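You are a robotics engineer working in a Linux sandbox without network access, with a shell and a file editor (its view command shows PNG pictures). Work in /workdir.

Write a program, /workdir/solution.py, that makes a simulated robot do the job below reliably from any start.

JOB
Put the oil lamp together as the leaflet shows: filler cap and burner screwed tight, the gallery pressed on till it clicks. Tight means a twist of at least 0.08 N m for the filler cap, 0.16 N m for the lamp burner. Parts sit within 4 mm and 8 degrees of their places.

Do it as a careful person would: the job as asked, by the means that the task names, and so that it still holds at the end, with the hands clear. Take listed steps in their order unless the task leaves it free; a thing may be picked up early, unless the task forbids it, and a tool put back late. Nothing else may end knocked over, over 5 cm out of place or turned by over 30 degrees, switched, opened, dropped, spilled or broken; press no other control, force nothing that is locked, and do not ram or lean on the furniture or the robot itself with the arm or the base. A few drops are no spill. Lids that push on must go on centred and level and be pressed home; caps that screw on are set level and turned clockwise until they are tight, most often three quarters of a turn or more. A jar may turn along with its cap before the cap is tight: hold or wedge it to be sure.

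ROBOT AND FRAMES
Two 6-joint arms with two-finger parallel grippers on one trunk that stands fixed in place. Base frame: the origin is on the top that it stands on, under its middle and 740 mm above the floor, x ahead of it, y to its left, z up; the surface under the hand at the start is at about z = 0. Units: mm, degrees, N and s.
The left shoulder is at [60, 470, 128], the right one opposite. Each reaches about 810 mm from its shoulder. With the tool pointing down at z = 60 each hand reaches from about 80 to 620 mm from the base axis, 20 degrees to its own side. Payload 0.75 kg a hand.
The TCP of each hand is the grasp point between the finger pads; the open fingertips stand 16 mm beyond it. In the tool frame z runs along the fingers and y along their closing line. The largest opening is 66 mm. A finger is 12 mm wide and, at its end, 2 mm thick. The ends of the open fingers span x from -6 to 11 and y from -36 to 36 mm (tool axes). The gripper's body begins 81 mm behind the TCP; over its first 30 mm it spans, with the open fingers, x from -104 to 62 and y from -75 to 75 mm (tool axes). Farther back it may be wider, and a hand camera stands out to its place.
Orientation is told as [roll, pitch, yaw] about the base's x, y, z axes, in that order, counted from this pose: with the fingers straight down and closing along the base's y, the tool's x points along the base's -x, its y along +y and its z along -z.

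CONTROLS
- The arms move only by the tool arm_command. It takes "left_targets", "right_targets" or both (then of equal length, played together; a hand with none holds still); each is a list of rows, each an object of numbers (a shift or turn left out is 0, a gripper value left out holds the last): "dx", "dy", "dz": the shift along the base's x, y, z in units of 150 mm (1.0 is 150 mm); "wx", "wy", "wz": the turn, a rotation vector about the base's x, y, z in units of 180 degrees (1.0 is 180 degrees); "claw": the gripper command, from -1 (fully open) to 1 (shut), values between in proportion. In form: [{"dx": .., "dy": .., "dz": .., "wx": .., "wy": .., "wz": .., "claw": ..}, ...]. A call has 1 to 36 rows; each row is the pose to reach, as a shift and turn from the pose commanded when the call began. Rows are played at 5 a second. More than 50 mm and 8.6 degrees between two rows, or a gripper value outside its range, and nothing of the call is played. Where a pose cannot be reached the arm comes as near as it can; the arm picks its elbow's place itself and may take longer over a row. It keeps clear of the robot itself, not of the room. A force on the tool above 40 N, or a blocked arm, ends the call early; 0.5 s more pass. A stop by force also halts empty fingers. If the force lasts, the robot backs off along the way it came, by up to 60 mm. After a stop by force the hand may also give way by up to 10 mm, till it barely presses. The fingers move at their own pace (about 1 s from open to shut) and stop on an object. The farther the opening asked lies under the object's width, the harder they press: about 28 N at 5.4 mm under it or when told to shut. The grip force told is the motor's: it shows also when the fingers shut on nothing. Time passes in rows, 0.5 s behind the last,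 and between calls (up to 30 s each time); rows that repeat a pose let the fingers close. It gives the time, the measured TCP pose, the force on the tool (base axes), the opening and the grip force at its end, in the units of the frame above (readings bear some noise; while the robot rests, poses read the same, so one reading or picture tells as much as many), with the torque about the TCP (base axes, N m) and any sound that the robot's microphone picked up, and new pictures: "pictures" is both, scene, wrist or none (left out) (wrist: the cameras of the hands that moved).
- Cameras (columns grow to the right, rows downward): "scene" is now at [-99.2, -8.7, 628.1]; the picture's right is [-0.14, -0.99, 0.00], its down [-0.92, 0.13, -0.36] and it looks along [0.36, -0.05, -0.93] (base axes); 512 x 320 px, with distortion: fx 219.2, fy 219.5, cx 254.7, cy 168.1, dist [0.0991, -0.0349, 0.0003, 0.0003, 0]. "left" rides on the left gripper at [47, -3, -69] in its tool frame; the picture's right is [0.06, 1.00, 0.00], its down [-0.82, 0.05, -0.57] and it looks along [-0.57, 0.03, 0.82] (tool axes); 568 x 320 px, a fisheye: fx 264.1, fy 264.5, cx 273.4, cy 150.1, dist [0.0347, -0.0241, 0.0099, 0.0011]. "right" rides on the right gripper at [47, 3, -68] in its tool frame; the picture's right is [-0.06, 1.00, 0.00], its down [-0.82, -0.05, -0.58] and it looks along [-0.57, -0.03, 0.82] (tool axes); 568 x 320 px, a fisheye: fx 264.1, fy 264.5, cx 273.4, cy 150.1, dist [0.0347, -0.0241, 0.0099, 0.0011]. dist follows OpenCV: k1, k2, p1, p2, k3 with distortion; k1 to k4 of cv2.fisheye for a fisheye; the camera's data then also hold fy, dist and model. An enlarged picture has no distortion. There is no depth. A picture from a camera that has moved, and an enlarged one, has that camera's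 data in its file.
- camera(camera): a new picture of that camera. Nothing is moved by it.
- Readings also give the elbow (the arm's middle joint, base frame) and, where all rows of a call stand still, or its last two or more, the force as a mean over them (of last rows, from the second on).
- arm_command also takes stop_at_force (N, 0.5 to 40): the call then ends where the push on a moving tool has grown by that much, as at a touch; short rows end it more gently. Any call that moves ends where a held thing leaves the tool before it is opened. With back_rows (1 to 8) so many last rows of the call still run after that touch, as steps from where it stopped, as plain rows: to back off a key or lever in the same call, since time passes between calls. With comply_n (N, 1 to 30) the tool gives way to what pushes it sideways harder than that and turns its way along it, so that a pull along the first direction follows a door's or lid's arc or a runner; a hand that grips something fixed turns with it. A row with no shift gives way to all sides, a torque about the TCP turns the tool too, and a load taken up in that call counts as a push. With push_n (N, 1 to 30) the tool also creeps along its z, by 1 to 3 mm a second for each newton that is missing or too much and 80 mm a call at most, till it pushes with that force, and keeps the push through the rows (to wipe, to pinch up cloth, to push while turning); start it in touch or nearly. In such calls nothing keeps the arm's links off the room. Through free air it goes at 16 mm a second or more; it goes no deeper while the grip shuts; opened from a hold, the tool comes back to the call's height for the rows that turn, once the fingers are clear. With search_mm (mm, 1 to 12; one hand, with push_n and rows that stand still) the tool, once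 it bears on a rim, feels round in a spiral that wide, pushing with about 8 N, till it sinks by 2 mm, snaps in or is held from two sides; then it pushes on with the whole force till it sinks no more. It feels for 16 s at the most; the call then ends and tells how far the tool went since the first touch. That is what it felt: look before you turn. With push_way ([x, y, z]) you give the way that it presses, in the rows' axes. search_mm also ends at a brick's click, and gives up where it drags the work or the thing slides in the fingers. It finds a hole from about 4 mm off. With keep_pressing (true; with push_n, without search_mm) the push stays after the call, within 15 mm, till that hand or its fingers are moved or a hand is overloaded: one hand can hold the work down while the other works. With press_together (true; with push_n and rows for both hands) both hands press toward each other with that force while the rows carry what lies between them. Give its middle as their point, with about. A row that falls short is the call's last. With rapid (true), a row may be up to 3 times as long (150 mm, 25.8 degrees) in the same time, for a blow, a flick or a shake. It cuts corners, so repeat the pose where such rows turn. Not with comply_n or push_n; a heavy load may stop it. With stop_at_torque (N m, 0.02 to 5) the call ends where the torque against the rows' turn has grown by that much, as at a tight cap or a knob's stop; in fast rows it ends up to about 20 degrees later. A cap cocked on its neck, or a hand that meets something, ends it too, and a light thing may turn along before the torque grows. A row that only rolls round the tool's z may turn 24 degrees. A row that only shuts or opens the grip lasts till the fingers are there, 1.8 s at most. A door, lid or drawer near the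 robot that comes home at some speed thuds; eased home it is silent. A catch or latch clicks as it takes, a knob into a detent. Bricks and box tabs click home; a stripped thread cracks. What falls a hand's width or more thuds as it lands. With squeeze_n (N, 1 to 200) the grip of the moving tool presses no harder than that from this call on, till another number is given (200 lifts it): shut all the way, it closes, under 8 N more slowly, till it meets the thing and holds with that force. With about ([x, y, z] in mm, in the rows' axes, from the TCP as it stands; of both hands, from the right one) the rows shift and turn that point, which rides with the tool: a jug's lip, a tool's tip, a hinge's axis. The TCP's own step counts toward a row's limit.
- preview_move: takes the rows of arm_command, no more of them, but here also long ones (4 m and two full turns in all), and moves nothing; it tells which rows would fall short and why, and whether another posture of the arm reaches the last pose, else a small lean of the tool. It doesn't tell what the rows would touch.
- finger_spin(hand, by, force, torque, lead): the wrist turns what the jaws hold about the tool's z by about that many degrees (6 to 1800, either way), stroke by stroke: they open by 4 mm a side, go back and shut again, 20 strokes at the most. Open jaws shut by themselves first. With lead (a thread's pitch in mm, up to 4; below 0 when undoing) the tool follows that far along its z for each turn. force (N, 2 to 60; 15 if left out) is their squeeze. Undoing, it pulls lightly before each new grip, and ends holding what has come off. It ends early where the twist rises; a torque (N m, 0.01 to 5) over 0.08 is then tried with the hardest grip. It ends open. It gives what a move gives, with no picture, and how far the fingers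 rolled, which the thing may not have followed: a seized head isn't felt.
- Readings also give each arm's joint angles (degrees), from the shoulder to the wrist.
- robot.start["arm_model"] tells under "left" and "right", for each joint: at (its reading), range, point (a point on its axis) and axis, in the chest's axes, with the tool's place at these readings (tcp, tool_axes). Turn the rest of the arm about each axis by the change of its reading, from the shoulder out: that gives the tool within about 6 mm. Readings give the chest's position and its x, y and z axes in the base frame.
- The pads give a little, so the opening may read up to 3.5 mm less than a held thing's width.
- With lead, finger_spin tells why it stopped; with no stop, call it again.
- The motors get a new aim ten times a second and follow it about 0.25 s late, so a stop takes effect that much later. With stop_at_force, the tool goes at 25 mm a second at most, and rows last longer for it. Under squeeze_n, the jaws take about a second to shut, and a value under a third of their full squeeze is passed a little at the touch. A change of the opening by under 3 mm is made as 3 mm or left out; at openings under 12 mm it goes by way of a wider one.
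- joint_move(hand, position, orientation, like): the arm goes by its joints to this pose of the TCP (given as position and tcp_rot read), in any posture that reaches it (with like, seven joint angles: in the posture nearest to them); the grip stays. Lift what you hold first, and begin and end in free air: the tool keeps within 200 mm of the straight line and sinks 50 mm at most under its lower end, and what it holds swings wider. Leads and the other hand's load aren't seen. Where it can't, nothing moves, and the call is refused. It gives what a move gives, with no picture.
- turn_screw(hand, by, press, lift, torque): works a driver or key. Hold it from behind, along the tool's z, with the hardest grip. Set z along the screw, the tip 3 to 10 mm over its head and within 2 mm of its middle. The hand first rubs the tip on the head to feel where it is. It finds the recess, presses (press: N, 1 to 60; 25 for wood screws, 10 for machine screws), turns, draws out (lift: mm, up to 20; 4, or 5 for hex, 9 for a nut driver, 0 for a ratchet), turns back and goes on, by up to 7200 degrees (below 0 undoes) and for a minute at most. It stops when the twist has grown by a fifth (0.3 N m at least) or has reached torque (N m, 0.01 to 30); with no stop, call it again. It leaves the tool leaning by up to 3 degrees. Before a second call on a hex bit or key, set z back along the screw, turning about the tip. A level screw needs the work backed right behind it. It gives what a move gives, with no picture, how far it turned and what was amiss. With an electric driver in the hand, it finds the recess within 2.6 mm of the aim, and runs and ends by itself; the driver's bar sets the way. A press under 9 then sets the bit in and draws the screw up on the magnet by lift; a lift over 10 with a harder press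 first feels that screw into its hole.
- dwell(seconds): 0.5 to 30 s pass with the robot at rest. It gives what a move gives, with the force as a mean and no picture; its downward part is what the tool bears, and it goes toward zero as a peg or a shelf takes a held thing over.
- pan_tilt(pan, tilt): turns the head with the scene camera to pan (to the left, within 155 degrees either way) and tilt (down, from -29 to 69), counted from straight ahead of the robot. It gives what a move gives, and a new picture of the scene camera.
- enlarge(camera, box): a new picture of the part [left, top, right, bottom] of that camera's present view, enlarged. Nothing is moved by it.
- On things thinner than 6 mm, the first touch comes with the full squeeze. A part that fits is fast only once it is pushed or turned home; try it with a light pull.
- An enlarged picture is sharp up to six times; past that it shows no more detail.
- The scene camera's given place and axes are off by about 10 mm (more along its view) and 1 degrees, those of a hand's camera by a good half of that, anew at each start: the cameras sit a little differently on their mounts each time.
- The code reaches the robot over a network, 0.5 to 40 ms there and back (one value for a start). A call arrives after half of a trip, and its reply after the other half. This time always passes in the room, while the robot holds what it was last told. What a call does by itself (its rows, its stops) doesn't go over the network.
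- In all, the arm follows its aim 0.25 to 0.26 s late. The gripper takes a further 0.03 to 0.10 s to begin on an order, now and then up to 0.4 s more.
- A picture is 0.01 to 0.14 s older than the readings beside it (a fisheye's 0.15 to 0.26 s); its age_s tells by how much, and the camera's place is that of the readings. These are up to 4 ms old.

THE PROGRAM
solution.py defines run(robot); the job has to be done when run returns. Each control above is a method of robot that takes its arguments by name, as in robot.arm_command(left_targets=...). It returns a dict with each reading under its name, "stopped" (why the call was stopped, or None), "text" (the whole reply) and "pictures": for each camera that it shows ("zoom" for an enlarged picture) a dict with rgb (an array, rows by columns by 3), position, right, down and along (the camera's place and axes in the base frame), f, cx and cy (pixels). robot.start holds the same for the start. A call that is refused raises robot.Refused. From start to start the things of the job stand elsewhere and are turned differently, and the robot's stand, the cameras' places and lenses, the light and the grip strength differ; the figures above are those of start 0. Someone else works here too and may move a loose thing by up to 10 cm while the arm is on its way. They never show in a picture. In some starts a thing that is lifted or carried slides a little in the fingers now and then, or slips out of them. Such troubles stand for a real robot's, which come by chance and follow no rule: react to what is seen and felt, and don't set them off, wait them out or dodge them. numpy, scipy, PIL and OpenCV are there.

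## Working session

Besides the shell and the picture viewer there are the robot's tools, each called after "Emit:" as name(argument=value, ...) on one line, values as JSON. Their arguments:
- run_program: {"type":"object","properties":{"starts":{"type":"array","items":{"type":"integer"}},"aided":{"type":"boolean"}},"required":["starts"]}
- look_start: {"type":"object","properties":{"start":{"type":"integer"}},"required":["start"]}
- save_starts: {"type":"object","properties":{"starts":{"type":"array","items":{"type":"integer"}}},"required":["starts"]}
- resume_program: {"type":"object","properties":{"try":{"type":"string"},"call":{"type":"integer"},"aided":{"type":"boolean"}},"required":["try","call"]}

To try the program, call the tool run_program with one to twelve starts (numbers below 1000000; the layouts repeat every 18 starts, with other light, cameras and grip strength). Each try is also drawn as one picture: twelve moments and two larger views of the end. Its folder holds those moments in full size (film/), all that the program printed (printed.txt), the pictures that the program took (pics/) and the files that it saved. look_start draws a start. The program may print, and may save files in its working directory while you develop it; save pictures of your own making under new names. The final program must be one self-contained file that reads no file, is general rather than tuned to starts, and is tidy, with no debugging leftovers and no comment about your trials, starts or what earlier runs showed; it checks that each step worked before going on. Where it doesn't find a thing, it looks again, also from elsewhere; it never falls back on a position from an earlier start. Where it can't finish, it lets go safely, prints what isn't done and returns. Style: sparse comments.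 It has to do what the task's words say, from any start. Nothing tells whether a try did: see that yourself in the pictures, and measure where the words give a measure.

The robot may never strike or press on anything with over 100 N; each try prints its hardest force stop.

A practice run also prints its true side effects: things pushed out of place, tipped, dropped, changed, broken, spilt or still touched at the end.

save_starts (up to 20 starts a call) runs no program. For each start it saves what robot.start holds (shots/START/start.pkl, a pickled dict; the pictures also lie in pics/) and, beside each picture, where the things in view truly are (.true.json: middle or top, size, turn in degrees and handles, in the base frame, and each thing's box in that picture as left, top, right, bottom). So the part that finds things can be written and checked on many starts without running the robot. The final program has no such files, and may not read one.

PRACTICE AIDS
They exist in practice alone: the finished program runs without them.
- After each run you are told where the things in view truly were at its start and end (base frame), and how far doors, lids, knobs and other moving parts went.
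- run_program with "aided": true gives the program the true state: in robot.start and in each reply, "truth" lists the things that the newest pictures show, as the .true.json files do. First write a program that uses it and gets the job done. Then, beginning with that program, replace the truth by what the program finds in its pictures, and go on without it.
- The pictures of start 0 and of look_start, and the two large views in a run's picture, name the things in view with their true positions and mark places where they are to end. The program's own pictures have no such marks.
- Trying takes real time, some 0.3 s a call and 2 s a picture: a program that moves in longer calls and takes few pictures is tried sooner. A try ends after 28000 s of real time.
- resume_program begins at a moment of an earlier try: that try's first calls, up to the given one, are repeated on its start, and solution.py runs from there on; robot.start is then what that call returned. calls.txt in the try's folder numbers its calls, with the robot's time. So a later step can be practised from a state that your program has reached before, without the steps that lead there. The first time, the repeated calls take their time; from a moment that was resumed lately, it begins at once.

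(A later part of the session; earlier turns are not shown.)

```bash
cd /workdir && cat src/40_belief.py src/45_scan.py
```

```text
# ---------------------------------------------------------------- what is where

PLAY = np.array([0.04, 0.06, 0.06, 0.12, 0.12, 0.15])


def twist_columns(points, axes):
    return np.c_[np.cross(points, axes), axes].T * np.pi / 180


def spread(pose, pivot, shifts, turns):
    """Covariance of a pose that may shift, and turn about a pivot, by these deviations."""
    G = np.eye(6)
    G[:3, 3:] = np.radians(np.cross(np.eye(3), pose.p - pivot).T)
    return G @ np.diag(np.square(np.r_[shifts, turns])) @ G.T


class Belief:
    """A Kalman filter over the errors of arms and cameras and the poses of the parts, fed by picture edges."""

    def __init__(self, link, arms):
        self.arms = arms
        self.value, self.parent, self.slot = {}, {}, {}
        self.P = np.zeros((0, 0))
        self.mount, self.posture, self.last_seen = {}, {}, {}
        self.marked, self.ignored = set(), set()
        self.put("head", Pose(), [10, 10, 20, 1.2, 1.2, 1.2])
        for name, arm in arms.items():
            self.mount[name] = arm.pose.inv @ camera_pose(link.robot.start["pictures"][name])
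            self.posture[name] = arm.q
            self.put(name + " base", Pose(arm.shoulder), [10, 5, 3, 0.3, 0.3, 0.1])
            self.put(name + " joints", np.zeros(6), [0.5, 0.6, 0.6, 2, 2.5, 3])
            self.put(name + " play", np.zeros(6), PLAY)
            self.put(name + " eye", self.mount[name], [5, 5, 10, 0.6, 0.6, 0.6])
        self.rng = np.random.default_rng(0)

    def put(self, name, value, sigma, parent=None):
        """Start an estimate afresh; sigma is six deviations or a covariance."""
        if name not in self.slot:
            self.slot[name] = slice(len(self.P), len(self.P) + 6)
            self.P = np.pad(self.P, (0, 6))
        s = self.slot[name]
        self.P[s, :] = self.P[:, s] = 0
        self.P[s, s] = np.diag(np.square(sigma)) if np.ndim(sigma) == 1 else sigma
        self.value[name], self.parent[name] = value, parent

    def doubt(self, name, sigma):
        s = self.slot[name]
        self.P[s, s] += np.diag(np.square(sigma)) if np.ndim(sigma) == 1 else sigma

    def forget(self, name):
        self.last_seen[name] = self.pose(name).p * [1, 1, 0]
        del self.value[name]

    @property
    def parts(self):
        return [name for name in SHAPES if name in self.value]

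    def holder(self, name):
        while name is not None and name not in self.arms:
            name = self.parent[name]
        return name

    def on_lamp(self, name):
        return name == "stand" or (self.parent.get(name) in SHAPES and self.on_lamp(self.parent[name]))

    def error(self, hand):
        return self.value[hand + " joints"] + self.value[hand + " play"]

    def pose(self, name):
        """Pose of a part or of a hand's tool in the base frame."""
        if name in self.arms:
            return self.value[name + " base"] @ forward(SIDES[name], self.posture[name] + self.error(name))
        parent = self.parent[name]
        return self.value[name] if parent is None else self.pose(parent) @ self.value[name]

    def joints(self, hand, p, R):
        """The readings at which a tool truly has these poses."""
        base = self.value[hand + " base"].inv
        return inverse(SIDES[hand], base @ p, base.R @ R) - self.error(hand)

    def follow(self, hand, q):
        """Take new joint readings; the play in the joints changes as they turn."""
        kept = np.exp(-np.abs(q - self.posture[hand]).max() / 25)
        s = self.slot[hand + " play"]
        self.value[hand + " play"] = self.value[hand + " play"] * kept
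        self.P[s, :] *= kept
        self.P[:, s] *= kept
        self.doubt(hand + " play", PLAY * np.sqrt(1 - kept ** 2))
        self.posture[hand] = q

    def eye(self, camera, given=None):
        return given @ self.value["head"] if camera == "scene" else self.pose(camera) @ self.value[camera + " eye"]

    def block_twists(self, name, frame):
        G = np.zeros((6, len(self.P)))
        origin = frame @ self.value[name].p
        G[:, self.slot[name]] = np.c_[np.r_[frame.R, np.zeros((3, 3))], twist_columns(origin, frame.R.T)]
        return G

    def twists(self, name):
        """How a part or tool moves in the base frame with each number of the state."""
        if name in self.arms:
            base = self.value[name + " base"]
            _, _, points, axes = links(SIDES[name], self.posture[name] + self.error(name))
            G = self.block_twists(name + " base", Pose())
            for block in (" joints", " play"):
                G[:, self.slot[name + block]] = twist_columns(base @ points, axes @ base.R.T)
            return G
        parent = self.parent[name]
        if parent is None:
            return self.block_twists(name, Pose())
        return self.twists(parent) + self.block_twists(name, self.pose(parent))

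    def eye_twists(self, view):
        if view.camera == "scene":
            return self.block_twists("head", view.given)
        return self.twists(view.camera) + self.block_twists(view.camera + " eye", self.pose(view.camera))

    def apply(self, values, step):
        self.value = {name: v.nudged(step[self.slot[name]]) if isinstance(v, Pose) else v + step[self.slot[name]]
                      for name, v in values.items()}

    def hidden(self, points, eye, own):
        hidden = np.zeros(len(points), bool)
        for name in self.parts:
            pose = self.pose(name)
            middle = pose @ (Z * HEIGHT[name] / 2)
            near = (np.linalg.norm(np.cross(unit(eye - points), middle - points), axis=1)
                    < np.hypot(RADIUS[name], HEIGHT[name] / 2) + 2) & ~hidden
            if near.any() and (name == own or own not in self.arms):
                local = pose.inv
                for shape in SHAPES[name]:
                    hidden[near] |= shape.hides(local @ points[near], local @ eye)
        for hand, arm in self.arms.items():
            if own != hand:
                local = self.pose(hand).inv
                hidden |= behind_fingers(local @ points, local @ eye, arm.opening)
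        return hidden

    def outline(self, view, name, spacing=5.0):
        """Visible edge points and tangents of a part, or of a hand's fingers, in its own frame."""
        eye, pose = self.eye(view.camera, view.given), self.pose(name)
        middle = eye.inv @ (pose @ (Z * HEIGHT.get(name, 0) / 2))
        reach = np.hypot(RADIUS.get(name, 50), HEIGHT.get(name, 50) / 2)
        if middle[2] < 25 or not view.inside(view.pixels(middle), -1.5 * reach * view.f / middle[2]):
            return np.zeros((0, 3)), np.zeros((0, 3))
        shapes = [finger_edges(self.arms[name].opening)] if name in self.arms else SHAPES[name]
        shapes = shapes + [MARKS[name]] if name in self.marked else shapes
        step = max(spacing * middle[2] / view.f, reach / 25)
        P, T, out, _ = (np.concatenate(x) for x in zip(*[s.edges(pose.inv @ eye.p, step) for s in shapes]))
        seen = (eye.inv @ pose) @ P
        keep = (seen[:, 2] > 20) & view.inside(view.pixels(seen))
        keep[keep] = ~self.hidden(pose @ (P + 0.2 * out)[keep], eye.p, name)
        return P[keep], T[keep]

    def project(self, view, name, P, T):
        """Pixels, edge normals, scale, and how the pixels move with a twist of the part."""
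        eye, pose = self.eye(view.camera, view.given), self.pose(name)
        world = pose @ P
        Q = eye.inv @ world
        pixels, scale = view.pixels(Q), view.f / Q[:, 2]
        D = (np.eye(3)[:2] - (Q[:, :2] / Q[:, 2:])[:, :, None] * Z) * scale[:, None, None] @ eye.R.T
        along = unit(np.einsum("nij,nj->ni", D, T @ pose.R.T))
        return pixels, np.c_[along[:, 1], -along[:, 0]], scale, np.concatenate([D, np.cross(world[:, None], D)], 2)

    def spot(self, view, name, pose):
        """Start a part's estimate where a picture shows it, tied to the errors of that camera."""
        middle, lying = Z * HEIGHT[name] / 2, abs(pose.axis[2]) < 0.99
        slant = 1 if name == "burner" else 6
        self.put(name, pose, spread(pose, pose @ middle, [60, 60, 0.01 + lying], 0.01 + lying * np.array([slant, slant, 6])))
        _, _, (scale,), (D,) = self.project(view, name, middle[None], X[None])
        J, pixels = D @ (self.twists(name) - self.eye_twists(view)), max(2, scale * (6 if name == "chimney" else 1))
        self.P -= self.P @ J.T @ np.linalg.solve(J @ self.P @ J.T + pixels ** 2 * np.eye(2), J @ self.P)
        self.marked.discard(name)

    def search(self, view, names):
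        """Move the estimates, within their doubt, to where the outlines best follow the picture's edges."""
        pixels, normals, moves, weights = [], [], [], []
        for name in names:
            P, T = self.outline(view, name)
            if len(P) >= 8:
                pick = np.linspace(0, len(P) - 1, min(len(P), max(50, 260 // len(names)))).astype(int)
                u, n, _, D = self.project(view, name, P[pick], T[pick])
                pixels.append(u)
                normals.append(n)
                moves.append(D @ (self.twists(name) - self.eye_twists(view)))
                weights.append(np.full(len(u), min(len(P), 150) ** 0.5 / len(u)))
        if not pixels:
            return np.zeros(len(self.P))
        pixels, normals, moves, weights = map(np.concatenate, (pixels, normals, moves, weights))
        spread, basis = np.linalg.eigh(self.P)
        root = basis * np.sqrt(np.maximum(spread, 0))
        U, size, V = np.linalg.svd(moves.reshape(-1, len(self.P)) @ root, full_matrices=False)
        shift = size / np.sqrt(len(pixels))
        k = int((shift > 0.7).sum())
        if k == 0:
            return np.zeros(len(self.P))
        modes, shift = U[:, :k] * size[:k], shift[:k]
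        crowd = self.rng.normal(size=(int(np.clip(40 * shift[0], 150, 1500)), k)) * 1.3
        crowd[0] = 0
        for blur in np.geomspace(np.clip(shift[0] / 4, 1.5, 4), 1.2, 7):
            at = pixels + (crowd @ modes.T).reshape(len(crowd), -1, 2)
            fit = view.alignment(at, normals, blur) @ weights
            best = crowd[np.argsort(0.025 * (crowd ** 2).sum(1) - fit * np.sqrt(blur))[:20]]
            jitter = self.rng.normal(size=(300, k)) * np.minimum(1.2 * blur / shift, 0.6)
            crowd = np.vstack([best, np.repeat(best, 15, 0) + jitter * self.rng.uniform(0.3, 1.5, (300, 1))])
        return root @ V[:k].T @ best[0]

    def fit(self, view, names, prior, step):
        """Refine a step from the prior. Returns it, the information gained and each part's share of found edges."""
        info, support = np.zeros_like(self.P), {}
        for reach, sigmas in ((7, (3, 2, 1.4)), (4, (1.2, 0.8, 0.7))):
            self.apply(prior, step)
            found = {}
            for name in names:
                P, T = self.outline(view, name)
                if len(P) >= 8:
                    u, n, scale, _ = self.project(view, name, P, T)
                    loose = np.maximum(1, scale / 4)
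                    found[name] = (P, T, u, n, loose, *view.edges_across(u, n, int(reach * loose.mean())))
            for sigma in sigmas:
                info, pull, support = np.zeros_like(self.P), np.zeros(len(self.P)), {}
                for name, (P, T, u0, n, loose, offsets, strengths) in found.items():
                    u, _, scale, D = self.project(view, name, P, T)
                    gaps = offsets - ((u - u0) * n).sum(1)[:, None]
                    odds = strengths * np.exp(-0.5 * (gaps / (sigma * loose)[:, None]) ** 2)
                    gap, odds = gaps[np.arange(len(P)), odds.argmax(1)], odds.max(1)
                    w = odds / (odds + 0.15) / (0.4 ** 2 + (0.15 * scale) ** 2) * min(1, 30 / len(P))
                    J = np.einsum("ni,nij->nj", n, D) @ (self.twists(name) - self.eye_twists(view))
                    info += J.T @ (J * w[:, None])
                    pull += J.T @ (w * (gap + J @ step))
                    support[name] = (float(np.minimum(1, 2 * odds).mean()), len(P))
                step = self.P @ np.linalg.solve(np.eye(len(self.P)) + info @ self.P, pull)
                self.apply(prior, step)
        return step, info, support

    def find_mark(self, view, name):
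        """Turn a part's estimate about its axis till its filler neck or its spokes fit the picture."""
        eye, pose, scores = self.eye(view.camera, view.given), self.pose(name), []
        turns = np.arange(0, 360 if name == "font" else 120, 1.5)
        for turn in turns:
            spun = about(2, turn)
            P, T, _, _ = MARKS[name].edges((pose.inv @ eye.p) @ spun, 2.0)
            u, n, _, _ = self.project(view, name, P @ spun.T, T @ spun.T)
            scores.append(view.alignment(u[None], n, 1.5).mean())
        scores = np.array(scores)
        best = turns[scores.argmax()]
        rival = scores[np.abs(wrap((turns - best) * 240 / len(turns))) > 25].max()
        if scores.max() > max(0.15, 1.5 * rival):
            self.value[name] = self.value[name] @ Pose(R=about(2, best))
            self.doubt(name, np.r_[0, 0, 0, 1.5 * np.abs(self.value[name].axis)])
            self.marked.add(name)
        return scores.max(), rival

    def observe(self, view, names, least=0.4):
        """Update from a picture. Returns the share of edges found for each part that was in view."""
        for hand, arm in self.arms.items():
            self.follow(hand, arm.joints_at(view.given @ self.mount[hand].inv) if hand == view.camera else arm.q)
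        prior, names = dict(self.value), [name for name in names if name not in self.ignored]
        step, info, support = self.fit(view, names, prior, self.search(view, names))
        shares = {name: share for name, (share, _) in support.items()}
        good = [name for name in support if shares[name] >= least]
        if good and len(good) < len(support):
            step, info, support = self.fit(view, good, prior, step)
            shares.update({name: share for name, (share, _) in support.items()})
        if good:
            self.P = np.linalg.solve(np.eye(len(self.P)) + self.P @ info, self.P)
            self.P = (self.P + self.P.T) / 2
        else:
            self.value = prior
        return shares


# ---------------------------------------------------------------- finding things on the table

Find = namedtuple("Find", "score name pose")
BLOCK = [Lathe([(3, 0), (22.6, 0), (22.6, 20), (3, 20)])]
STUFF = {"stand": "iron", "font": "brass", "ring": "brass", "burner": "brass", "gallery": "brass", "cap": "brass",
         "shade": "green", "chimney": "pale", "wick": "pale", "spreader": "pale", "block": "wood"}


def ramp(x, low, high):
    return np.clip((x - low) / (high - low), 0, 1)


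def on_level(eye, rays, height):
    """Where a camera's rays come down to this height."""
    rays = rays @ eye.R.T
    return eye.p + rays * (height - eye.p[2]) / np.minimum(rays[..., 2:], -0.1)


def stitch(tiles, f=640.0):
    """One picture from several enlargements of the same view."""
    low = np.min([-t.centre / t.f for t in tiles], 0)
    size = ((np.max([(t.size - 1 - t.centre) / t.f for t in tiles], 0) - low) * f).astype(int)
    rgb = np.zeros((size[1], size[0], 3), np.uint8)
    for t in tiles:
        M = np.c_[np.eye(2) * f / t.f, -low * f - t.centre * f / t.f]
        cv2.warpAffine(t.rgb, M, tuple(size), rgb, borderMode=cv2.BORDER_TRANSPARENT)
    given = tiles[0].given
    return View(tiles[0].camera, dict(zip(("right", "down", "along"), given.R.T), rgb=rgb, position=given.p,
                                      f=f, cx=-low[0] * f, cy=-low[1] * f))


def rests(name):
    """The poses in which a part can rest on the table, upright first."""
    profile = np.vstack([shape.a for shape in SHAPES[name]])
    rim = cv2.convexHull(np.vstack([profile, profile * [-1, 1]]).astype(np.float32))[:, 0].astype(float)
    poses = [Pose()]
    for a, b in zip(rim, np.roll(rim, -1, 0)):
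        out = unit([b[1] - a[1], a[0] - b[0]])
        tilt = np.degrees(np.arctan2(out[0], -out[1]))
        balance = (np.array([0, 0.45 * HEIGHT[name]]) - a) @ unit(b - a)
        reversible = name == "wick" and abs(tilt) > 150
        if out[0] > -1e-6 and abs(tilt) > 45 and norm(b - a) > 10 and -2 < balance < norm(b - a) + 2 and not reversible:
            poses.append(Pose(Z * (out @ a), about(1, abs(tilt))))
    return poses


class Scan:
    """Tells the table from what stands on it, and matches the parts' silhouettes against that."""

    def __init__(self, view, eye):
        self.view, self.eye = view, eye
        logs = np.log(cv2.GaussianBlur(view.rgb.astype(np.float32), (0, 0), 0.9) + 8)
        colour = logs @ np.float32([[1 / 3, 1, -1], [1 / 3, 0, 2], [1 / 3, -1, -1]])
        coarse = colour[::8, ::8]
        ground = self.ground(np.dstack(np.meshgrid(*(np.arange(n)[::8] for n in view.size))))
        bare = (np.abs(ground[..., :2] - [200, 0]) < [350, 400]).all(2) & (coarse[..., 0] > 4.0)
        usual = np.median(coarse[bare] if bare.any() else coarse.reshape(-1, 3), 0)
        for _ in range(2):
            like = (np.abs(coarse - usual) < [0.6, 0.08, 0.07]).all(2, keepdims=True).astype(np.float32)
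            sums = cv2.GaussianBlur(np.dstack([(coarse - usual) * like, like]), (0, 0), view.f / 90)
            usual = usual + sums[..., :3] / (sums[..., 3:] + 0.02)
        light, warm, green = np.moveaxis(colour - cv2.resize(usual, tuple(view.size)), 2, 0)
        self.table = ramp(abs(warm), 0.11, 0.05) * ramp(abs(green), 0.14, 0.08) * ramp(light, -1.1, -0.8)
        self.paper = (light > 0.2) & (warm < -0.03)
        self.stuff = {"brass": ramp(warm, 0.2, 0.45) * ramp(green, 0.2, 0.3),
                      "wood": ramp(warm, 0.1, 0.2) * ramp(green, 0.42, 0.3) * ramp(light, -0.9, -0.6),
                      "green": ramp(warm, 0, -0.2) * ramp(green, 0.3, 0.6),
                      "iron": ramp(warm, -0.05, -0.15) * ramp(green, 0.3, 0.2) * ramp(light, -0.4, -0.6),
                      "pale": ramp(abs(warm + 0.23), 0.18, 0.12) * ramp(green, 0.25, 0.15) * ramp(light, -0.7, -0.45)}

    def ground(self, pixels, height=0.0):
        return on_level(self.eye, self.view.rays(pixels), height)

    def pixels(self, points):
        return self.view.pixels(self.eye.inv @ points)

    def silhouette(self, name, pose, border):
        """A part's mask and the pixel of its top left corner."""
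        circle = np.array([heading(a) for a in range(0, 361, 18)])
        rings = [self.pixels(pose @ (s.a[:, :1, None] * circle + s.a[:, 1:, None] * Z)) for s in SHAPES.get(name, BLOCK)]
        quads = np.concatenate([np.stack([a[:, :-1], a[:, 1:], b[:, 1:], b[:, :-1]], 2).reshape(-1, 4, 2)
                                for a in rings for b in [np.roll(a, -1, 0)]]).clip(-400, self.view.size + 400)
        corner = quads.min((0, 1)).astype(int) - border
        mask = np.zeros((quads.max((0, 1)).astype(int) + border + 2 - corner)[::-1], np.uint8)
        for quad in np.round((quads - corner) * 8).astype(np.int32):
            cv2.fillConvexPoly(mask, quad, 1, shift=3)
        return mask, corner

    @staticmethod
    def patch(image, corner, shape):
        """A cut from a map, with zeros where it reaches past the picture."""
        return cv2.warpAffine(image, np.c_[np.eye(2), -corner], tuple(shape[::-1]), flags=cv2.INTER_NEAREST)

    def match(self, name, pose, reach):
        """Slide a silhouette by up to reach pixels to where it has its stuff inside and table round it."""
        mask, corner = self.silhouette(name, pose, 7)
        core = cv2.erode(mask, np.ones((2, 2), np.uint8))
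        band = cv2.dilate(mask, np.ones((11, 11), np.uint8)) - cv2.dilate(mask, np.ones((3, 3), np.uint8))
        stuff, table = (self.patch(m, corner - reach, np.add(mask.shape, 2 * reach))
                        for m in (self.stuff[STUFF[name]], self.table))
        share, inside, outside = (
            cv2.matchTemplate(image, np.float32(weights / max(weights.sum(), 1)), cv2.TM_CCORR)
            for image, weights in ((stuff, core), (table, core), (0.4 + 0.6 * table - 0.4 * stuff, band)))
        _, score, _, at = cv2.minMaxLoc((outside - inside) * ramp(share, 0.1, 0.45))
        middle = pose @ (Z * HEIGHT.get(name, 20) / 2)
        moved = self.ground(self.pixels(middle) + at - reach, middle[2])
        return Find(score, name, pose.shifted(moved - middle))

    def edge_score(self, name, pose):
        if name not in SHAPES:
            return 0.8
        eye = pose.inv @ self.eye.p
        P, T, out, _ = (np.concatenate(x) for x in zip(*[s.edges(eye, RADIUS[name] / 6) for s in SHAPES[name]]))
        seen = ~np.any([s.hides(P + 0.2 * out, eye) for s in SHAPES[name]], 0)
        u = self.pixels(pose @ P[seen])
        t = unit(self.pixels(pose @ (P + 0.1 * T)[seen]) - u)
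        shifts = np.mgrid[-2:3, -2:3].reshape(2, -1).T[:, None]
        return float(self.view.alignment(u + shifts, t[:, ::-1] * [1, -1], 0.7).mean(1).max())

    def top_misfit(self, name, pose):
        """The wick and the spreader look alike, but only the wick has a dark bore."""
        if name not in ("wick", "spreader"):
            return 0.0
        top = pose @ (Z * HEIGHT[name]) if pose.axis[2] > 0 else pose.p
        solid = float(sample(self.stuff["pale"], self.pixels(top) + np.mgrid[-1:2, -1:2].T).mean())
        return 0.6 * (solid if name == "wick" else 1 - solid)

    def seeds(self, name):
        """Pixels at which a patch of the part's stuff and size stands out from the table."""
        size = max(2.0, 0.25 * min(RADIUS.get(name, 23), 50) * self.view.f / max(self.eye.p[2], 80))
        stuff, table = (cv2.resize(m, None, fx=0.5, fy=0.5, interpolation=cv2.INTER_AREA)
                        for m in (self.stuff[STUFF[name]], self.table))
        peaks = cv2.GaussianBlur(stuff, (0, 0), 1.3 * size) * cv2.GaussianBlur(table, (0, 0), 3.5 * size) ** 2
        at = np.argwhere((peaks == cv2.dilate(peaks, np.ones((int(size) * 4 + 1,) * 2))) & (peaks > 0.02))
        at = 2.0 * at[np.argsort(-peaks[tuple(at.T)]), ::-1]
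        return at[(np.abs(self.ground(at)[:, :2] - [280, 0]) < [520, 560]).all(1)][:12]

    def candidates(self, name, tipped):
        def spun(pose, yaw):
            return pose.turned(about(2, yaw), pose @ (Z * HEIGHT.get(name, 20) / 2))

        found = []
        for seed in self.seeds(name):
            for rest in rests(name) if tipped else [Pose()]:
                middle, lying = rest @ (Z * HEIGHT.get(name, 20) / 2), abs(rest.axis[2]) < 0.99
                spot = self.ground(seed, middle[2])
                reach = int(0.7 * max(RADIUS.get(name, 23), middle[2]) * self.view.f / norm(spot - self.eye.p)) + 6
                find = max((self.match(name, spun(rest.shifted(spot - middle), yaw), reach)
                            for yaw in (range(0, 360, 20) if lying else [0])), key=lambda f: f.score)
                if find.score > 0.3:
                    for _ in range(2):
                        find = self.match(name, find.pose, reach // 3)
                    find = max((self.match(name, spun(find.pose, yaw), 5)
                                for yaw in (range(-12, 13, 4) if lying else [0])), key=lambda f: f.score)
                    detail = self.edge_score(name, find.pose) - (0 if lying else self.top_misfit(name, find.pose))
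                    unusual, faint = rest.axis[2] < 0.99 and name != "burner", name == "chimney"
                    found.append(find._replace(score=find.score + detail - 0.15 * unusual + 0.25 * faint))
        return found

    def explain(self, name, pose):
        """Take a known thing out of the maps."""
        mask, corner = self.silhouette(name, pose, 4)
        self.blank(self.patch(cv2.dilate(mask, np.ones((3, 3), np.uint8)), -corner, self.table.shape) > 0)

    def blank(self, where):
        self.table[where] = 0.5
        for stuff in self.stuff.values():
            stuff[where] = 0

    def find(self, names, tipped=()):
        """Poses for as many of these things as can be told apart; the sure ones are settled first."""
        found = {}
        for least in (1.7, 1.0):
            pool = [find for name in names if name not in found for find in self.candidates(name, name in tipped)]
            for find in sorted(pool, key=lambda f: -f.score):
                if find.name not in found and find.score > least and self.match(find.name, find.pose, 0).score > 0.3:
                    found[find.name] = find
                    self.explain(find.name, find.pose)
        return found

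    def bare_share(self, name, pose):
        """How much of a part's silhouette shows bare table."""
        mask, corner = self.silhouette(name, pose, 2)
        core = cv2.erode(mask, np.ones((3, 3), np.uint8))
        return float((self.patch(self.table, corner, mask.shape) * core).sum() / max(core.sum(), 1))

    def leaflet(self):
        """Pixels along the leaflet's foot, if it shows; it is taken out of the maps."""
        rows, columns = np.nonzero(self.paper)
        ahead = np.zeros(self.paper.shape, np.uint8)
        ahead[rows, columns] = (np.abs(self.ground(np.c_[columns, rows])[:, :2] - [900, 250]) < [650, 600]).all(1)
        ahead = cv2.morphologyEx(ahead, cv2.MORPH_CLOSE, np.ones((5, 5), np.uint8))
        blobs = cv2.findContours(ahead, cv2.RETR_EXTERNAL, cv2.CHAIN_APPROX_NONE)[0]
        sheet = np.zeros_like(ahead)
        cv2.drawContours(sheet, sorted(blobs, key=cv2.contourArea)[-1:], -1, 1, -1)
        sheet = cv2.morphologyEx(sheet, cv2.MORPH_OPEN, np.ones((45, 45), np.uint8))
        columns = np.flatnonzero(sheet.any(0))
        if len(columns) < 100:
            return None
        rows = len(sheet) - sheet[::-1, columns].argmax(0)
        self.blank(cv2.dilate(sheet, np.ones((5, 5), np.uint8)) > 0)
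        return np.c_[columns, rows][rows > np.percentile(rows, 75) - 20]
```

```bash
cd /workdir && cat src/50_room.py src/60_hands.py
```

```text
# ---------------------------------------------------------------- keeping clear

def rod(a, b, r0, r1, count):
    return np.linspace(np.r_[a, r0], np.r_[b, r1], count)


def distance_table(shapes):
    """Signed distance to a part over (radius, height), at 0.5 mm."""
    solid = np.zeros((640, 300), np.uint8)
    for shape in shapes:
        if isinstance(shape, Lathe) and not shape.at.any():
            cv2.fillPoly(solid, [np.round((shape.a + [0, 70]) * 2).astype(np.int32)], 1)
    return (cv2.distanceTransform(1 - solid, cv2.DIST_L2, 5) - cv2.distanceTransform(solid, cv2.DIST_L2, 5)) / 2


TABLES = {name: distance_table(shapes) for name, shapes in SHAPES.items()}
PALM = np.vstack([rod((0, -58, -97), (0, 58, -97), 21, 21, 7), rod((0, 0, -125), (0, 0, -200), 30, 34, 4),
                  rod((51, 0, -78), (25, 0, -90), 13, 9, 3),
                  *[rod((-30, y, -115), (-92, y, -115), 22, 22, 3) for y in (-10, 10)]])
FIXTURES = np.vstack([rod((0, 0, 10), (0, 0, 50), 50, 45, 3), rod((0, 0, 70), (-130, 0, 640), 36, 36, 20),
                      *[rod((60, y, 15), (60, y, 100), 80, 65, 3) for y in (-470, 470)],
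                      *[rod((-40, y, 10), (-130, y, 10), 60, 60, 3) for y in (-470, 470)]])


def box_distance(box, points):
    pose, half = box
    out = np.abs(pose.inv @ points) - half
    return np.linalg.norm(np.maximum(out, 0), axis=-1) + np.minimum(out.max(-1), 0)


def parking(hand):
    return Pose((210, 460 * SIDES[hand], 270), DOWN)


def hand_balls(opening):
    """The gripper as balls (x, y, z, radius) in the tool's frame."""
    y = opening / 2
    finger = np.vstack([rod((-2, y + 1.5, 14.5), (-9, y + 5, -15), 1.5, 4, 6),
                        rod((7, y + 1.5, 14.5), (13, y + 5, -15), 1.5, 4, 6),
                        rod((-11, y + 7, -28), (-18, y + 12, -60), 7, 12, 3),
                        rod((14, y + 7, -28), (17, y + 12, -60), 7, 12, 3)])
    return np.vstack([finger, finger * [1, -1, 1, 1], PALM])


def part_balls(name):
    """Points on a part's outside, in its own frame."""
    profile = SHAPES[name][0].a
    rim = cv2.convexHull(np.vstack([profile, profile * [0, 1]]).astype(np.float32))[:, 0]
    rim = np.vstack([np.linspace(a, b, int(norm(b - a) / 20) + 1, endpoint=False)
                     for a, b in zip(rim, np.roll(rim, -1, 0))])
    kept = []
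    for r, z in rim[np.argsort(-rim[:, 0] + 0.01 * rim[:, 1])]:
        if r > 1 and all(np.hypot(r - a, z - b) > 8 for a, b in kept):
            kept.append((r, z))
    return np.array([np.r_[r * heading(a) + z * Z, 1] for r, z in kept
                     for a in np.linspace(0, 360, int(r / 3) + 6, endpoint=False)])


class Room:
    """Clearances, and paths that keep them."""

    def __init__(self, belief):
        self.belief = belief
        self.furniture = {}

    def balls(self, hand, q, opening, carried=()):
        """Centres and radii of an arm's balls at joint readings q; carried is (name, pose in the tool) pairs."""
        B = self.belief
        local = np.vstack([hand_balls(opening)] + [np.c_[pose @ b[:, :3], b[:, 3]]
                                                   for name, pose in carried for b in [part_balls(name)]])
        tcp, R, points, _ = links(SIDES[hand], np.atleast_2d(q) + B.error(hand))
        f = np.linspace(0, 1, 7)[:-1, None]
        elbow, wrist = points[:, None, 2], points[:, None, 3]
        centres = np.concatenate([tcp[:, None] + local[:, :3] @ np.swapaxes(R, 1, 2),
                                  elbow + f * (wrist - elbow), elbow * (1 - f[1:4])], 1)
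        return B.value[hand + " base"] @ centres, np.r_[local[:, 3], [42] * 6, [35] * 3]

    def distance(self, points, skip=()):
        """Distance from points to the nearest thing, up to 60 mm."""
        B = self.belief
        flat = points.reshape(-1, 3)
        d = np.minimum(60.0, flat[:, 2])
        for name in B.parts:
            if name in skip or B.holder(name):
                continue
            local = B.pose(name).inv @ flat
            r = np.hypot(local[:, 0], local[:, 1])
            near = np.flatnonzero((r < RADIUS[name] + 60) & (local[:, 2] > -60) & (local[:, 2] < HEIGHT[name] + 60))
            at = np.round(np.c_[local[near, 2] + 70, r[near]] * 2).astype(int)
            d[near] = np.minimum(d[near], TABLES[name][at[:, 0], at[:, 1]])
        for box in self.furniture.values():
            d = np.minimum(d, box_distance(box, flat))
        return d.reshape(points.shape[:-1])

    def free(self, spots, skip):
        """Width of bare table round each spot."""
        B = self.belief
        things = [(B.pose(name) @ (Z * HEIGHT[name] / 2), max(RADIUS[name], HEIGHT[name] / 2.5))
                  for name in B.parts if name != skip and not B.holder(name)]
        things += [(ball[:3], ball[3]) for ball in FIXTURES if ball[2] < 100]
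        d = np.min([np.linalg.norm((spots - p)[:, :2], axis=1) - r for p, r in things], 0)
        for box in self.furniture.values():
            d = np.minimum(d, box_distance(box, spots))
        return d

    def clearance(self, hand, q, opening, carried=(), skip=(), tips=True, alone=False):
        """The least clearance of an arm at each set of joint readings; if alone, with the other one parked."""
        q = np.atleast_2d(q)
        valid = slack(q) > 0
        out = np.full(len(q), -99.0)
        if not valid.any():
            return out
        centres, radii = self.balls(hand, q[valid], opening, carried)
        d = self.distance(centres, list(skip) + [name for name, _ in carried])
        d = np.where(d < 60, d - radii + (0 if tips else 6 * (radii < 4.1)), 60).min(1)
        other = self.belief.arms[OTHER[hand]]
        rest = parking(other.name)
        posture = self.belief.joints(other.name, rest.p, rest.R) if alone else other.q
        places, sizes = self.balls(other.name, posture, other.opening)
        solid = np.vstack([FIXTURES, np.c_[places[0], sizes + 10][sizes > 12]])
        reach, sizes = centres[:, :-4], radii[:-4]
        low, high = reach.min((0, 1)) - 70, reach.max((0, 1)) + 70
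        for ball in solid[((solid[:, :3] + solid[:, 3:] > low) & (solid[:, :3] - solid[:, 3:] < high)).all(1)]:
            d = np.minimum(d, (np.linalg.norm(reach - ball[:3], axis=2) - sizes).min(1) - ball[3])
        upper = np.linalg.norm(reach[:, :-5, None] - centres[:, None, -3:], axis=3).min(2)
        out[valid] = np.minimum(d, (upper - sizes[:-5]).min(1) - 35)
        return out

    def routes(self, hand, start, goal, level, high):
        """Joint paths from start to goal, the direct ones first; if high, first those over anything on the table."""
        side = SIDES[hand]
        (_, R0, a, _), (_, R1, b, _) = links(side, start), links(side, goal)
        ends = np.array([[bearing(w), np.hypot(w[0], w[1]), w[2]] for w in (a[3], b[3])])
        turn = unrot(R1 @ R0.T)[2] if level else 0
        turn += 360 * round((side * (goal[5] - start[5] - goal[0] + start[0]) - turn) / 360)
        rest = unrot(about(2, -turn) @ R1 @ R0.T)
        t = np.r_[np.zeros(6), np.linspace(0, 1, 41), np.ones(6)]
        R = about(2, turn * t) @ Rotation.from_rotvec(np.radians(rest) * t[:, None]).as_matrix() @ R0
        low = ends[:, 2].min()
        options = [(rise, reach) for rise in (0, 30, 60, 100, 140, 190, 250) for reach in (600, 430, 340, 250)]
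        liked = 270 - low if high and norm((b[3] - a[3])[:2]) > 80 else 0
        for rise, reach in sorted(options, key=lambda o: abs(o[0] - liked) + 0.5 * max(0, ends[:, 1].max() - o[1])):
            up = ends.copy()
            up[:, 2] = np.maximum(up[:, 2], low + rise)
            up[:, 1] = np.minimum(up[:, 1], reach)
            far = np.linalg.norm(ends[:, 1:], axis=1).clip(595, 605)
            up[:, 1] = np.minimum(up[:, 1], np.sqrt(np.maximum(far ** 2 - up[:, 2] ** 2, 1)))
            az, r, z = np.vstack([np.linspace(ends[0], up[0], 7)[:-1], np.linspace(*up, 41),
                                  np.linspace(up[1], ends[1], 7)[1:]]).T
            wrist = np.c_[r * np.cos(np.radians(az)), r * np.sin(np.radians(az)), z]
            path = inverse(side, wrist + HAND * R[..., 2], R)
            if not level:
                down = path[:, 1] + path[:, 2]
                pitch = start[[1, 2, 4]].sum() * (1 - t) + goal[[1, 2, 4]].sum() * t - down
                path[:, 3:] = start[3:] + t[:, None] * (goal - start)[3:]
                path[:, 4] = np.clip(pitch, min(start[4], goal[4], 20), max(start[4], goal[4], 122))
            if np.all(slack(path) > min(1, slack(start) - 0.5)) and np.abs(np.diff(path, axis=0)).max() < 30:
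                yield path

    def route(self, hand, start, goal, opening, carried=(), margin=18.0, alone=False):
        """The first clear path; one that keeps the load level if there is any."""
        for share in (1.0, 0.4):
            for level in (True, False) if carried else (False, True):
                for path in self.routes(hand, start, goal, level, not carried):
                    clear = self.clearance(hand, np.clip(path, LIMITS[:, 0] + 0.01, LIMITS[:, 1] - 0.01),
                                           opening, carried, alone=alone)
                    tcp = links(SIDES[hand], path)[0]
                    steps = np.linalg.norm(np.diff(tcp, axis=0), axis=1) + np.abs(np.diff(path[:, 5]))
                    way = np.r_[0, np.cumsum(steps)]
                    wanted = np.minimum(clear[0] + 0.1 * share * way, clear[-1] + 0.1 * share * (way[-1] - way))
                    if np.all(clear > np.minimum(margin * share, wanted) - 2):
                        return path
        return None


# ---------------------------------------------------------------- looking and moving

def tool_axes(yaw, tilt=0.0):
    """Fingers down, leaning away from the hand's camera by tilt."""
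    return about(2, yaw) @ about(1, -np.asarray(tilt, float)) @ DOWN


def raw_pixels(lens, points):
    """Pixels in a camera's own picture of points in its frame."""
    r = np.maximum(np.hypot(points[..., 0], points[..., 1]), 1e-9)
    k = lens["dist"]
    if lens["model"] == "fisheye":
        t = np.arctan2(r, points[..., 2])
        bent = t * (1 + k[0] * t ** 2 + k[1] * t ** 4 + k[2] * t ** 6 + k[3] * t ** 8)
    else:
        t = np.minimum(r / np.maximum(points[..., 2], 1e-3), 1.7)
        bent = t * (1 + k[0] * t ** 2 + k[1] * t ** 4)
    return points[..., :2] * (bent / r)[..., None] * [lens["f"], lens["fy"]] + [lens["cx"], lens["cy"]]


class Hands:
    def __init__(self, robot):
        self.link = Link(robot)
        self.lens = dict(robot.start["pictures"])
        self.head = camera_pose(self.lens["scene"])
        self.arms = {name: Arm(self.link, name) for name in SIDES}
        self.belief = Belief(self.link, self.arms)
        self.room = Room(self.belief)

    def pose(self, name):
        for hand, arm in self.arms.items():
            self.belief.follow(hand, arm.q)
        return self.belief.pose(name)

    def eye(self, camera):
        self.pose("left")
        return self.belief.eye(camera, self.head)

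    def turn_head(self, pan, tilt):
        reply = self.link.call("pan_tilt", pan=float(pan), tilt=float(np.clip(tilt, -25, 69)))
        self.head = camera_pose(reply["pictures"]["scene"])

    def picture(self, camera, centre, half):
        """An enlarged picture round centre, both in units of the distance along the view."""
        lens = self.lens[camera]
        size = np.array(lens["rgb"].shape[1::-1])
        half = max(half, (42 if camera == "scene" else 46) / lens["f"])
        left, mid, right = raw_pixels(lens, np.array([[centre[0] + s * half, centre[1], 1.0] for s in (-1, 0, 1)]))
        tall = 0.3 * (right[0] - left[0]) if camera == "scene" else 5
        low = np.clip([left[0], mid[1] - tall], 0, size - 10)
        high = np.clip([right[0], mid[1] + tall], low + 10, size)
        reply = self.link.call("enlarge", camera=camera, box=[float(x) for x in (*low, *high)])
        return View(camera, reply["pictures"]["zoom"])

    def picture_of(self, camera, points, border=12.0):
        Q = self.eye(camera).inv @ np.asarray(points, float)
        Q[:, 2] = np.maximum(Q[:, 2], 20)
        flat = np.clip(Q[:, :2] / Q[:, 2:], -1.3, 1.3)
        extent = np.ptp(flat, axis=0) / 2 + border / Q[:, 2].mean()
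        return self.picture(camera, (flat.min(0) + flat.max(0)) / 2,
                            max(extent[0], extent[1] * (1.6 if camera == "scene" else 1)))

    def look(self, camera, *names, border=12.0):
        """Enlarge these parts, update from all that shows, and return the shares of edges found."""
        points = np.vstack([self.pose(name) @ part_balls(name)[:, :3] for name in names])
        return self.observe(self.picture_of(camera, points, border))

    def survey(self, hand):
        return self.observe(self.picture(hand, (0.0, -0.25), 1.05))

    def observe(self, view, names=None):
        return self.belief.observe(view, self.belief.parts if names is None else names)

    def observe_anew(self, view, names, name, doubt):
        """Update from a picture; a part may have shifted by the wider doubt, if that fits clearly better."""
        B = self.belief
        before = dict(B.value), B.P.copy()
        shares = self.observe(view, names)
        if shares.get(name, 1) < 0.85:
            after, (B.value, B.P) = (B.value, B.P), before
            B.doubt(name, doubt)
            wider = self.observe(view, names)
            if wider.get(name, 0) > max(0.5, shares[name] + 0.1):
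                return wider
            B.value, B.P = after
        return shares

    def carried(self, hand):
        B = self.belief
        return [(name, B.value[name]) for name in B.parts if B.parent[name] == hand]

    def joints(self, hand, pose):
        return self.belief.joints(hand, pose.p, pose.R)

    def play(self, hand, path, **options):
        stopped = self.arms[hand].play(path, **options)
        if stopped:
            raise Trouble(stopped)

    def travel(self, hand, goal, opening=None, hold=3):
        """Go round everything to a pose, or to joint readings."""
        arm = self.arms[hand]
        q = self.joints(hand, goal) if isinstance(goal, Pose) else goal
        carried = self.carried(hand)
        path = None if slack(q) <= 0 else self.room.route(hand, arm.q, q, max(arm.opening, opening or 0), carried)
        if path is None:
            raise Trouble(f"no clear way for the {hand} arm")
        self.play(hand, arm.paced(path, 26 if carried else 42), hold=hold, opening=opening)

    def straight(self, hand, goal, start=None):
        start = start or self.pose(hand)
        d = start.offset_to(goal)
        poses = [start.nudged(d * t) for t in np.linspace(0, 1, 13)[1:]]
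        path = self.belief.joints(hand, np.array([p.p for p in poses]), np.array([p.R for p in poses]))
        if slack(path).min() < -1:
            raise Trouble(f"out of the {hand} arm's reach")
        return path

    def glide(self, hand, goal, speed=10.0, **options):
        self.play(hand, self.arms[hand].paced(self.straight(hand, goal), speed), **options)

    def creep(self, hand, goal, line, point=(0, 0, 0), push=5.0):
        """Feed the tool along a line in small steps, steering a point of it. Returns how far it stayed short."""
        arm, stalled, before, forces = self.arms[hand], 0, np.inf, []
        while True:
            tool = self.pose(hand)
            miss = goal @ point - tool @ point
            ahead = miss @ line
            force = -arm.reading("wrist_force") @ line
            if before - ahead > 0.4:
                stalled, forces = 0, forces + [force]
            else:
                stalled += 4 if force > np.median(forces) + push else 1
            if ahead < 0.8 or stalled >= 8:
                return ahead
            gain = 0.4 if stalled else 1.0
            turn = 0.4 * gain * tool.offset_to(goal)[3:].clip(-1, 1)
            shift = 0.6 * gain * (miss - ahead * line).clip(-2, 2) + line * (2.0 if ahead > 3 else 1.5)
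            if arm.send([np.r_[shift - np.cross(np.radians(turn), tool.R @ point), turn]]):
                raise Trouble(f"the {hand} hand met something")
            before = ahead

    def approach(self, hand, goal, line, run_up, **options):
        """Come up to a pose along a line, with the play of the joints taken up first."""
        start = goal.shifted(-line * run_up)
        sideways = unit(np.cross(Z, start.p - self.arms[hand].shoulder))
        arm = self.arms[hand]
        first = start.shifted(sideways * 4 - line * 10)
        path = np.vstack([self.straight(hand, first), self.straight(hand, start.shifted(sideways), first)])
        self.play(hand, arm.paced(path, 6), **options)

    def park(self, hand):
        if norm(self.pose(hand).p - parking(hand).p) > 40:
            self.travel(hand, parking(hand), opening=FULL_OPEN, hold=0)

    def park_both(self):
        first, second = sorted(SIDES, key=lambda hand: -self.pose(hand).p[2])
        try:
            self.park(first)
        except Trouble:
            self.park(second)
            self.park(first)
        self.park(second)

    def find_fingers(self, hand):
        """Learn how a hand's camera sits, from the fingers in its picture. Returns the share of their edges found."""
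        view, mount = self.picture(hand, (0.0, 0.0), 0.8), self.belief.mount[hand]
        P, T, _, _ = finger_edges(self.arms[hand].opening).edges(mount.p, 4.0)
        shifts = np.mgrid[-20:20:1.5, -15:15:1.5, -33:33:1.5].reshape(3, -1).T
        inward = np.sign(P) * Y - Z
        u, ahead, dark, light = (view.pixels((points - mount.p - shifts[:, None]) @ mount.R)
                                 for points in (P, P + 0.1 * T, P + inward, P - inward))
        contrast = ramp(sample(view.layers[..., 0], light) - sample(view.layers[..., 0], dark), 0, 50)
        score = (view.alignment(u, unit(ahead - u)[..., ::-1] * [1, -1], 3.0) + 2 * contrast).mean(1)
        self.belief.put(hand + " eye", mount.shifted(shifts[score.argmax()]), [2, 2, 3, 0.6, 0.6, 0.6])
        return self.observe(view, [hand]).get(hand, 0)

    def calibrate(self, hand, count=5):
        """Learn the arm's errors from wide pictures of the parts, taken in varied postures."""
        B, arm = self.belief, self.arms[hand]
        for yaw, least in ((0, 0.9), (-60, 0.88), (-120, 0.85), (60, 0.8)):
            if yaw:
                self.travel(hand, Pose(parking(hand).p, tool_axes(arm.side * yaw)), FULL_OPEN)
            if self.find_fingers(hand) > least:
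                break
        else:
            raise Trouble(f"the {hand} hand's camera does not make out its fingers")
        rng = np.random.default_rng(1)
        places = np.array([B.pose(name).p for name in B.parts])
        worth = np.array([RADIUS[name] ** 0.5 for name in B.parts])
        n = 1500
        p = np.c_[rng.uniform(60, 480, n), arm.side * rng.uniform(-40, 400, n), rng.uniform(130, 260, n)]
        R = tool_axes(rng.uniform(-180, 180, n), rng.choice([0, 0, -25, 25], n))
        q = B.joints(hand, p, R)
        eye = B.value[hand + " eye"]
        Q = (places - (p + R @ eye.p)[:, None]) @ (R @ eye.R)
        u, v = Q[..., 0] / Q[..., 2], Q[..., 1] / Q[..., 2]
        seen = (Q[..., 2] > 0) & (np.abs(u) < 0.85) & (v > -1.1) & ((v < -0.3) | ((np.abs(u) < 0.25) & (v < 0.5)))
        merit = np.log(1e-3 + (seen * worth / np.linalg.norm(Q, axis=2).clip(250)).sum(1))
        usable = (slack(q) > 8) & (seen.sum(1) >= 3)
        usable[usable] = self.room.clearance(hand, q[usable], FULL_OPEN) > 45
        q, merit, low, done = q[usable], merit[usable], p[usable, 2] < 200, []
        for _ in range(min(len(q), 3 * count)):
            novelty = np.min([np.linalg.norm((q - d) / [25, 25, 30, 25, 30, 70], axis=1) for d in done or [q * 0]], 0)
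            wary = len(done) < 2 or len(B.parts) < len(SHAPES)
            i = np.argmax(merit + 0.6 * novelty.clip(0, 3) * bool(done) - np.abs(q - arm.q).max(1) / 250 - 50 * low * wary)
            merit[i] = -np.inf
            path = self.room.route(hand, arm.q, q[i], FULL_OPEN, margin=40)
            if path is not None:
                self.play(hand, arm.paced(path), hold=3)
                if sum(share > 0.5 for share in self.survey(hand).values()) >= 2:
                    done.append(q[i])
            if len(done) == count:
                return
        if len(done) < 3:
            raise Trouble(f"the {hand} hand's camera does not make out the parts")

    def viewpoint(self, hand, point, distance, liking):
        """Bring a hand's camera to look at a point, from the direction liked best."""
        B, arm = self.belief, self.arms[hand]
        yaw, tilt, far, pitch = (g.ravel() for g in np.meshgrid(np.arange(-180, 180, 15.0), (-20, 0, 20, 35, 50, 65),
                                                                (1, 1.3, 1.7), (-0.3, -0.6)))
        R, eye = tool_axes(yaw, tilt), B.value[hand + " eye"]
        sight = np.einsum("nij,nj->ni", R @ eye.R, unit(np.c_[0 * pitch, pitch, 1 + 0 * pitch]))
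        q = B.joints(hand, point - sight * (distance * far)[:, None] - R @ eye.p, R)
        merit = liking(sight) - 0.7 * far - np.abs(q - arm.q).max(1) / 400
        usable = (slack(q) > 6) & (merit > -9)
        usable[usable] = self.room.clearance(hand, q[usable], FULL_OPEN) > 25
        for i in np.flatnonzero(usable)[np.argsort(-merit[usable])][:25]:
            path = self.room.route(hand, arm.q, q[i], FULL_OPEN, margin=25)
            if path is not None:
                self.play(hand, arm.paced(path), hold=3, opening=FULL_OPEN)
                return True
        return False
```

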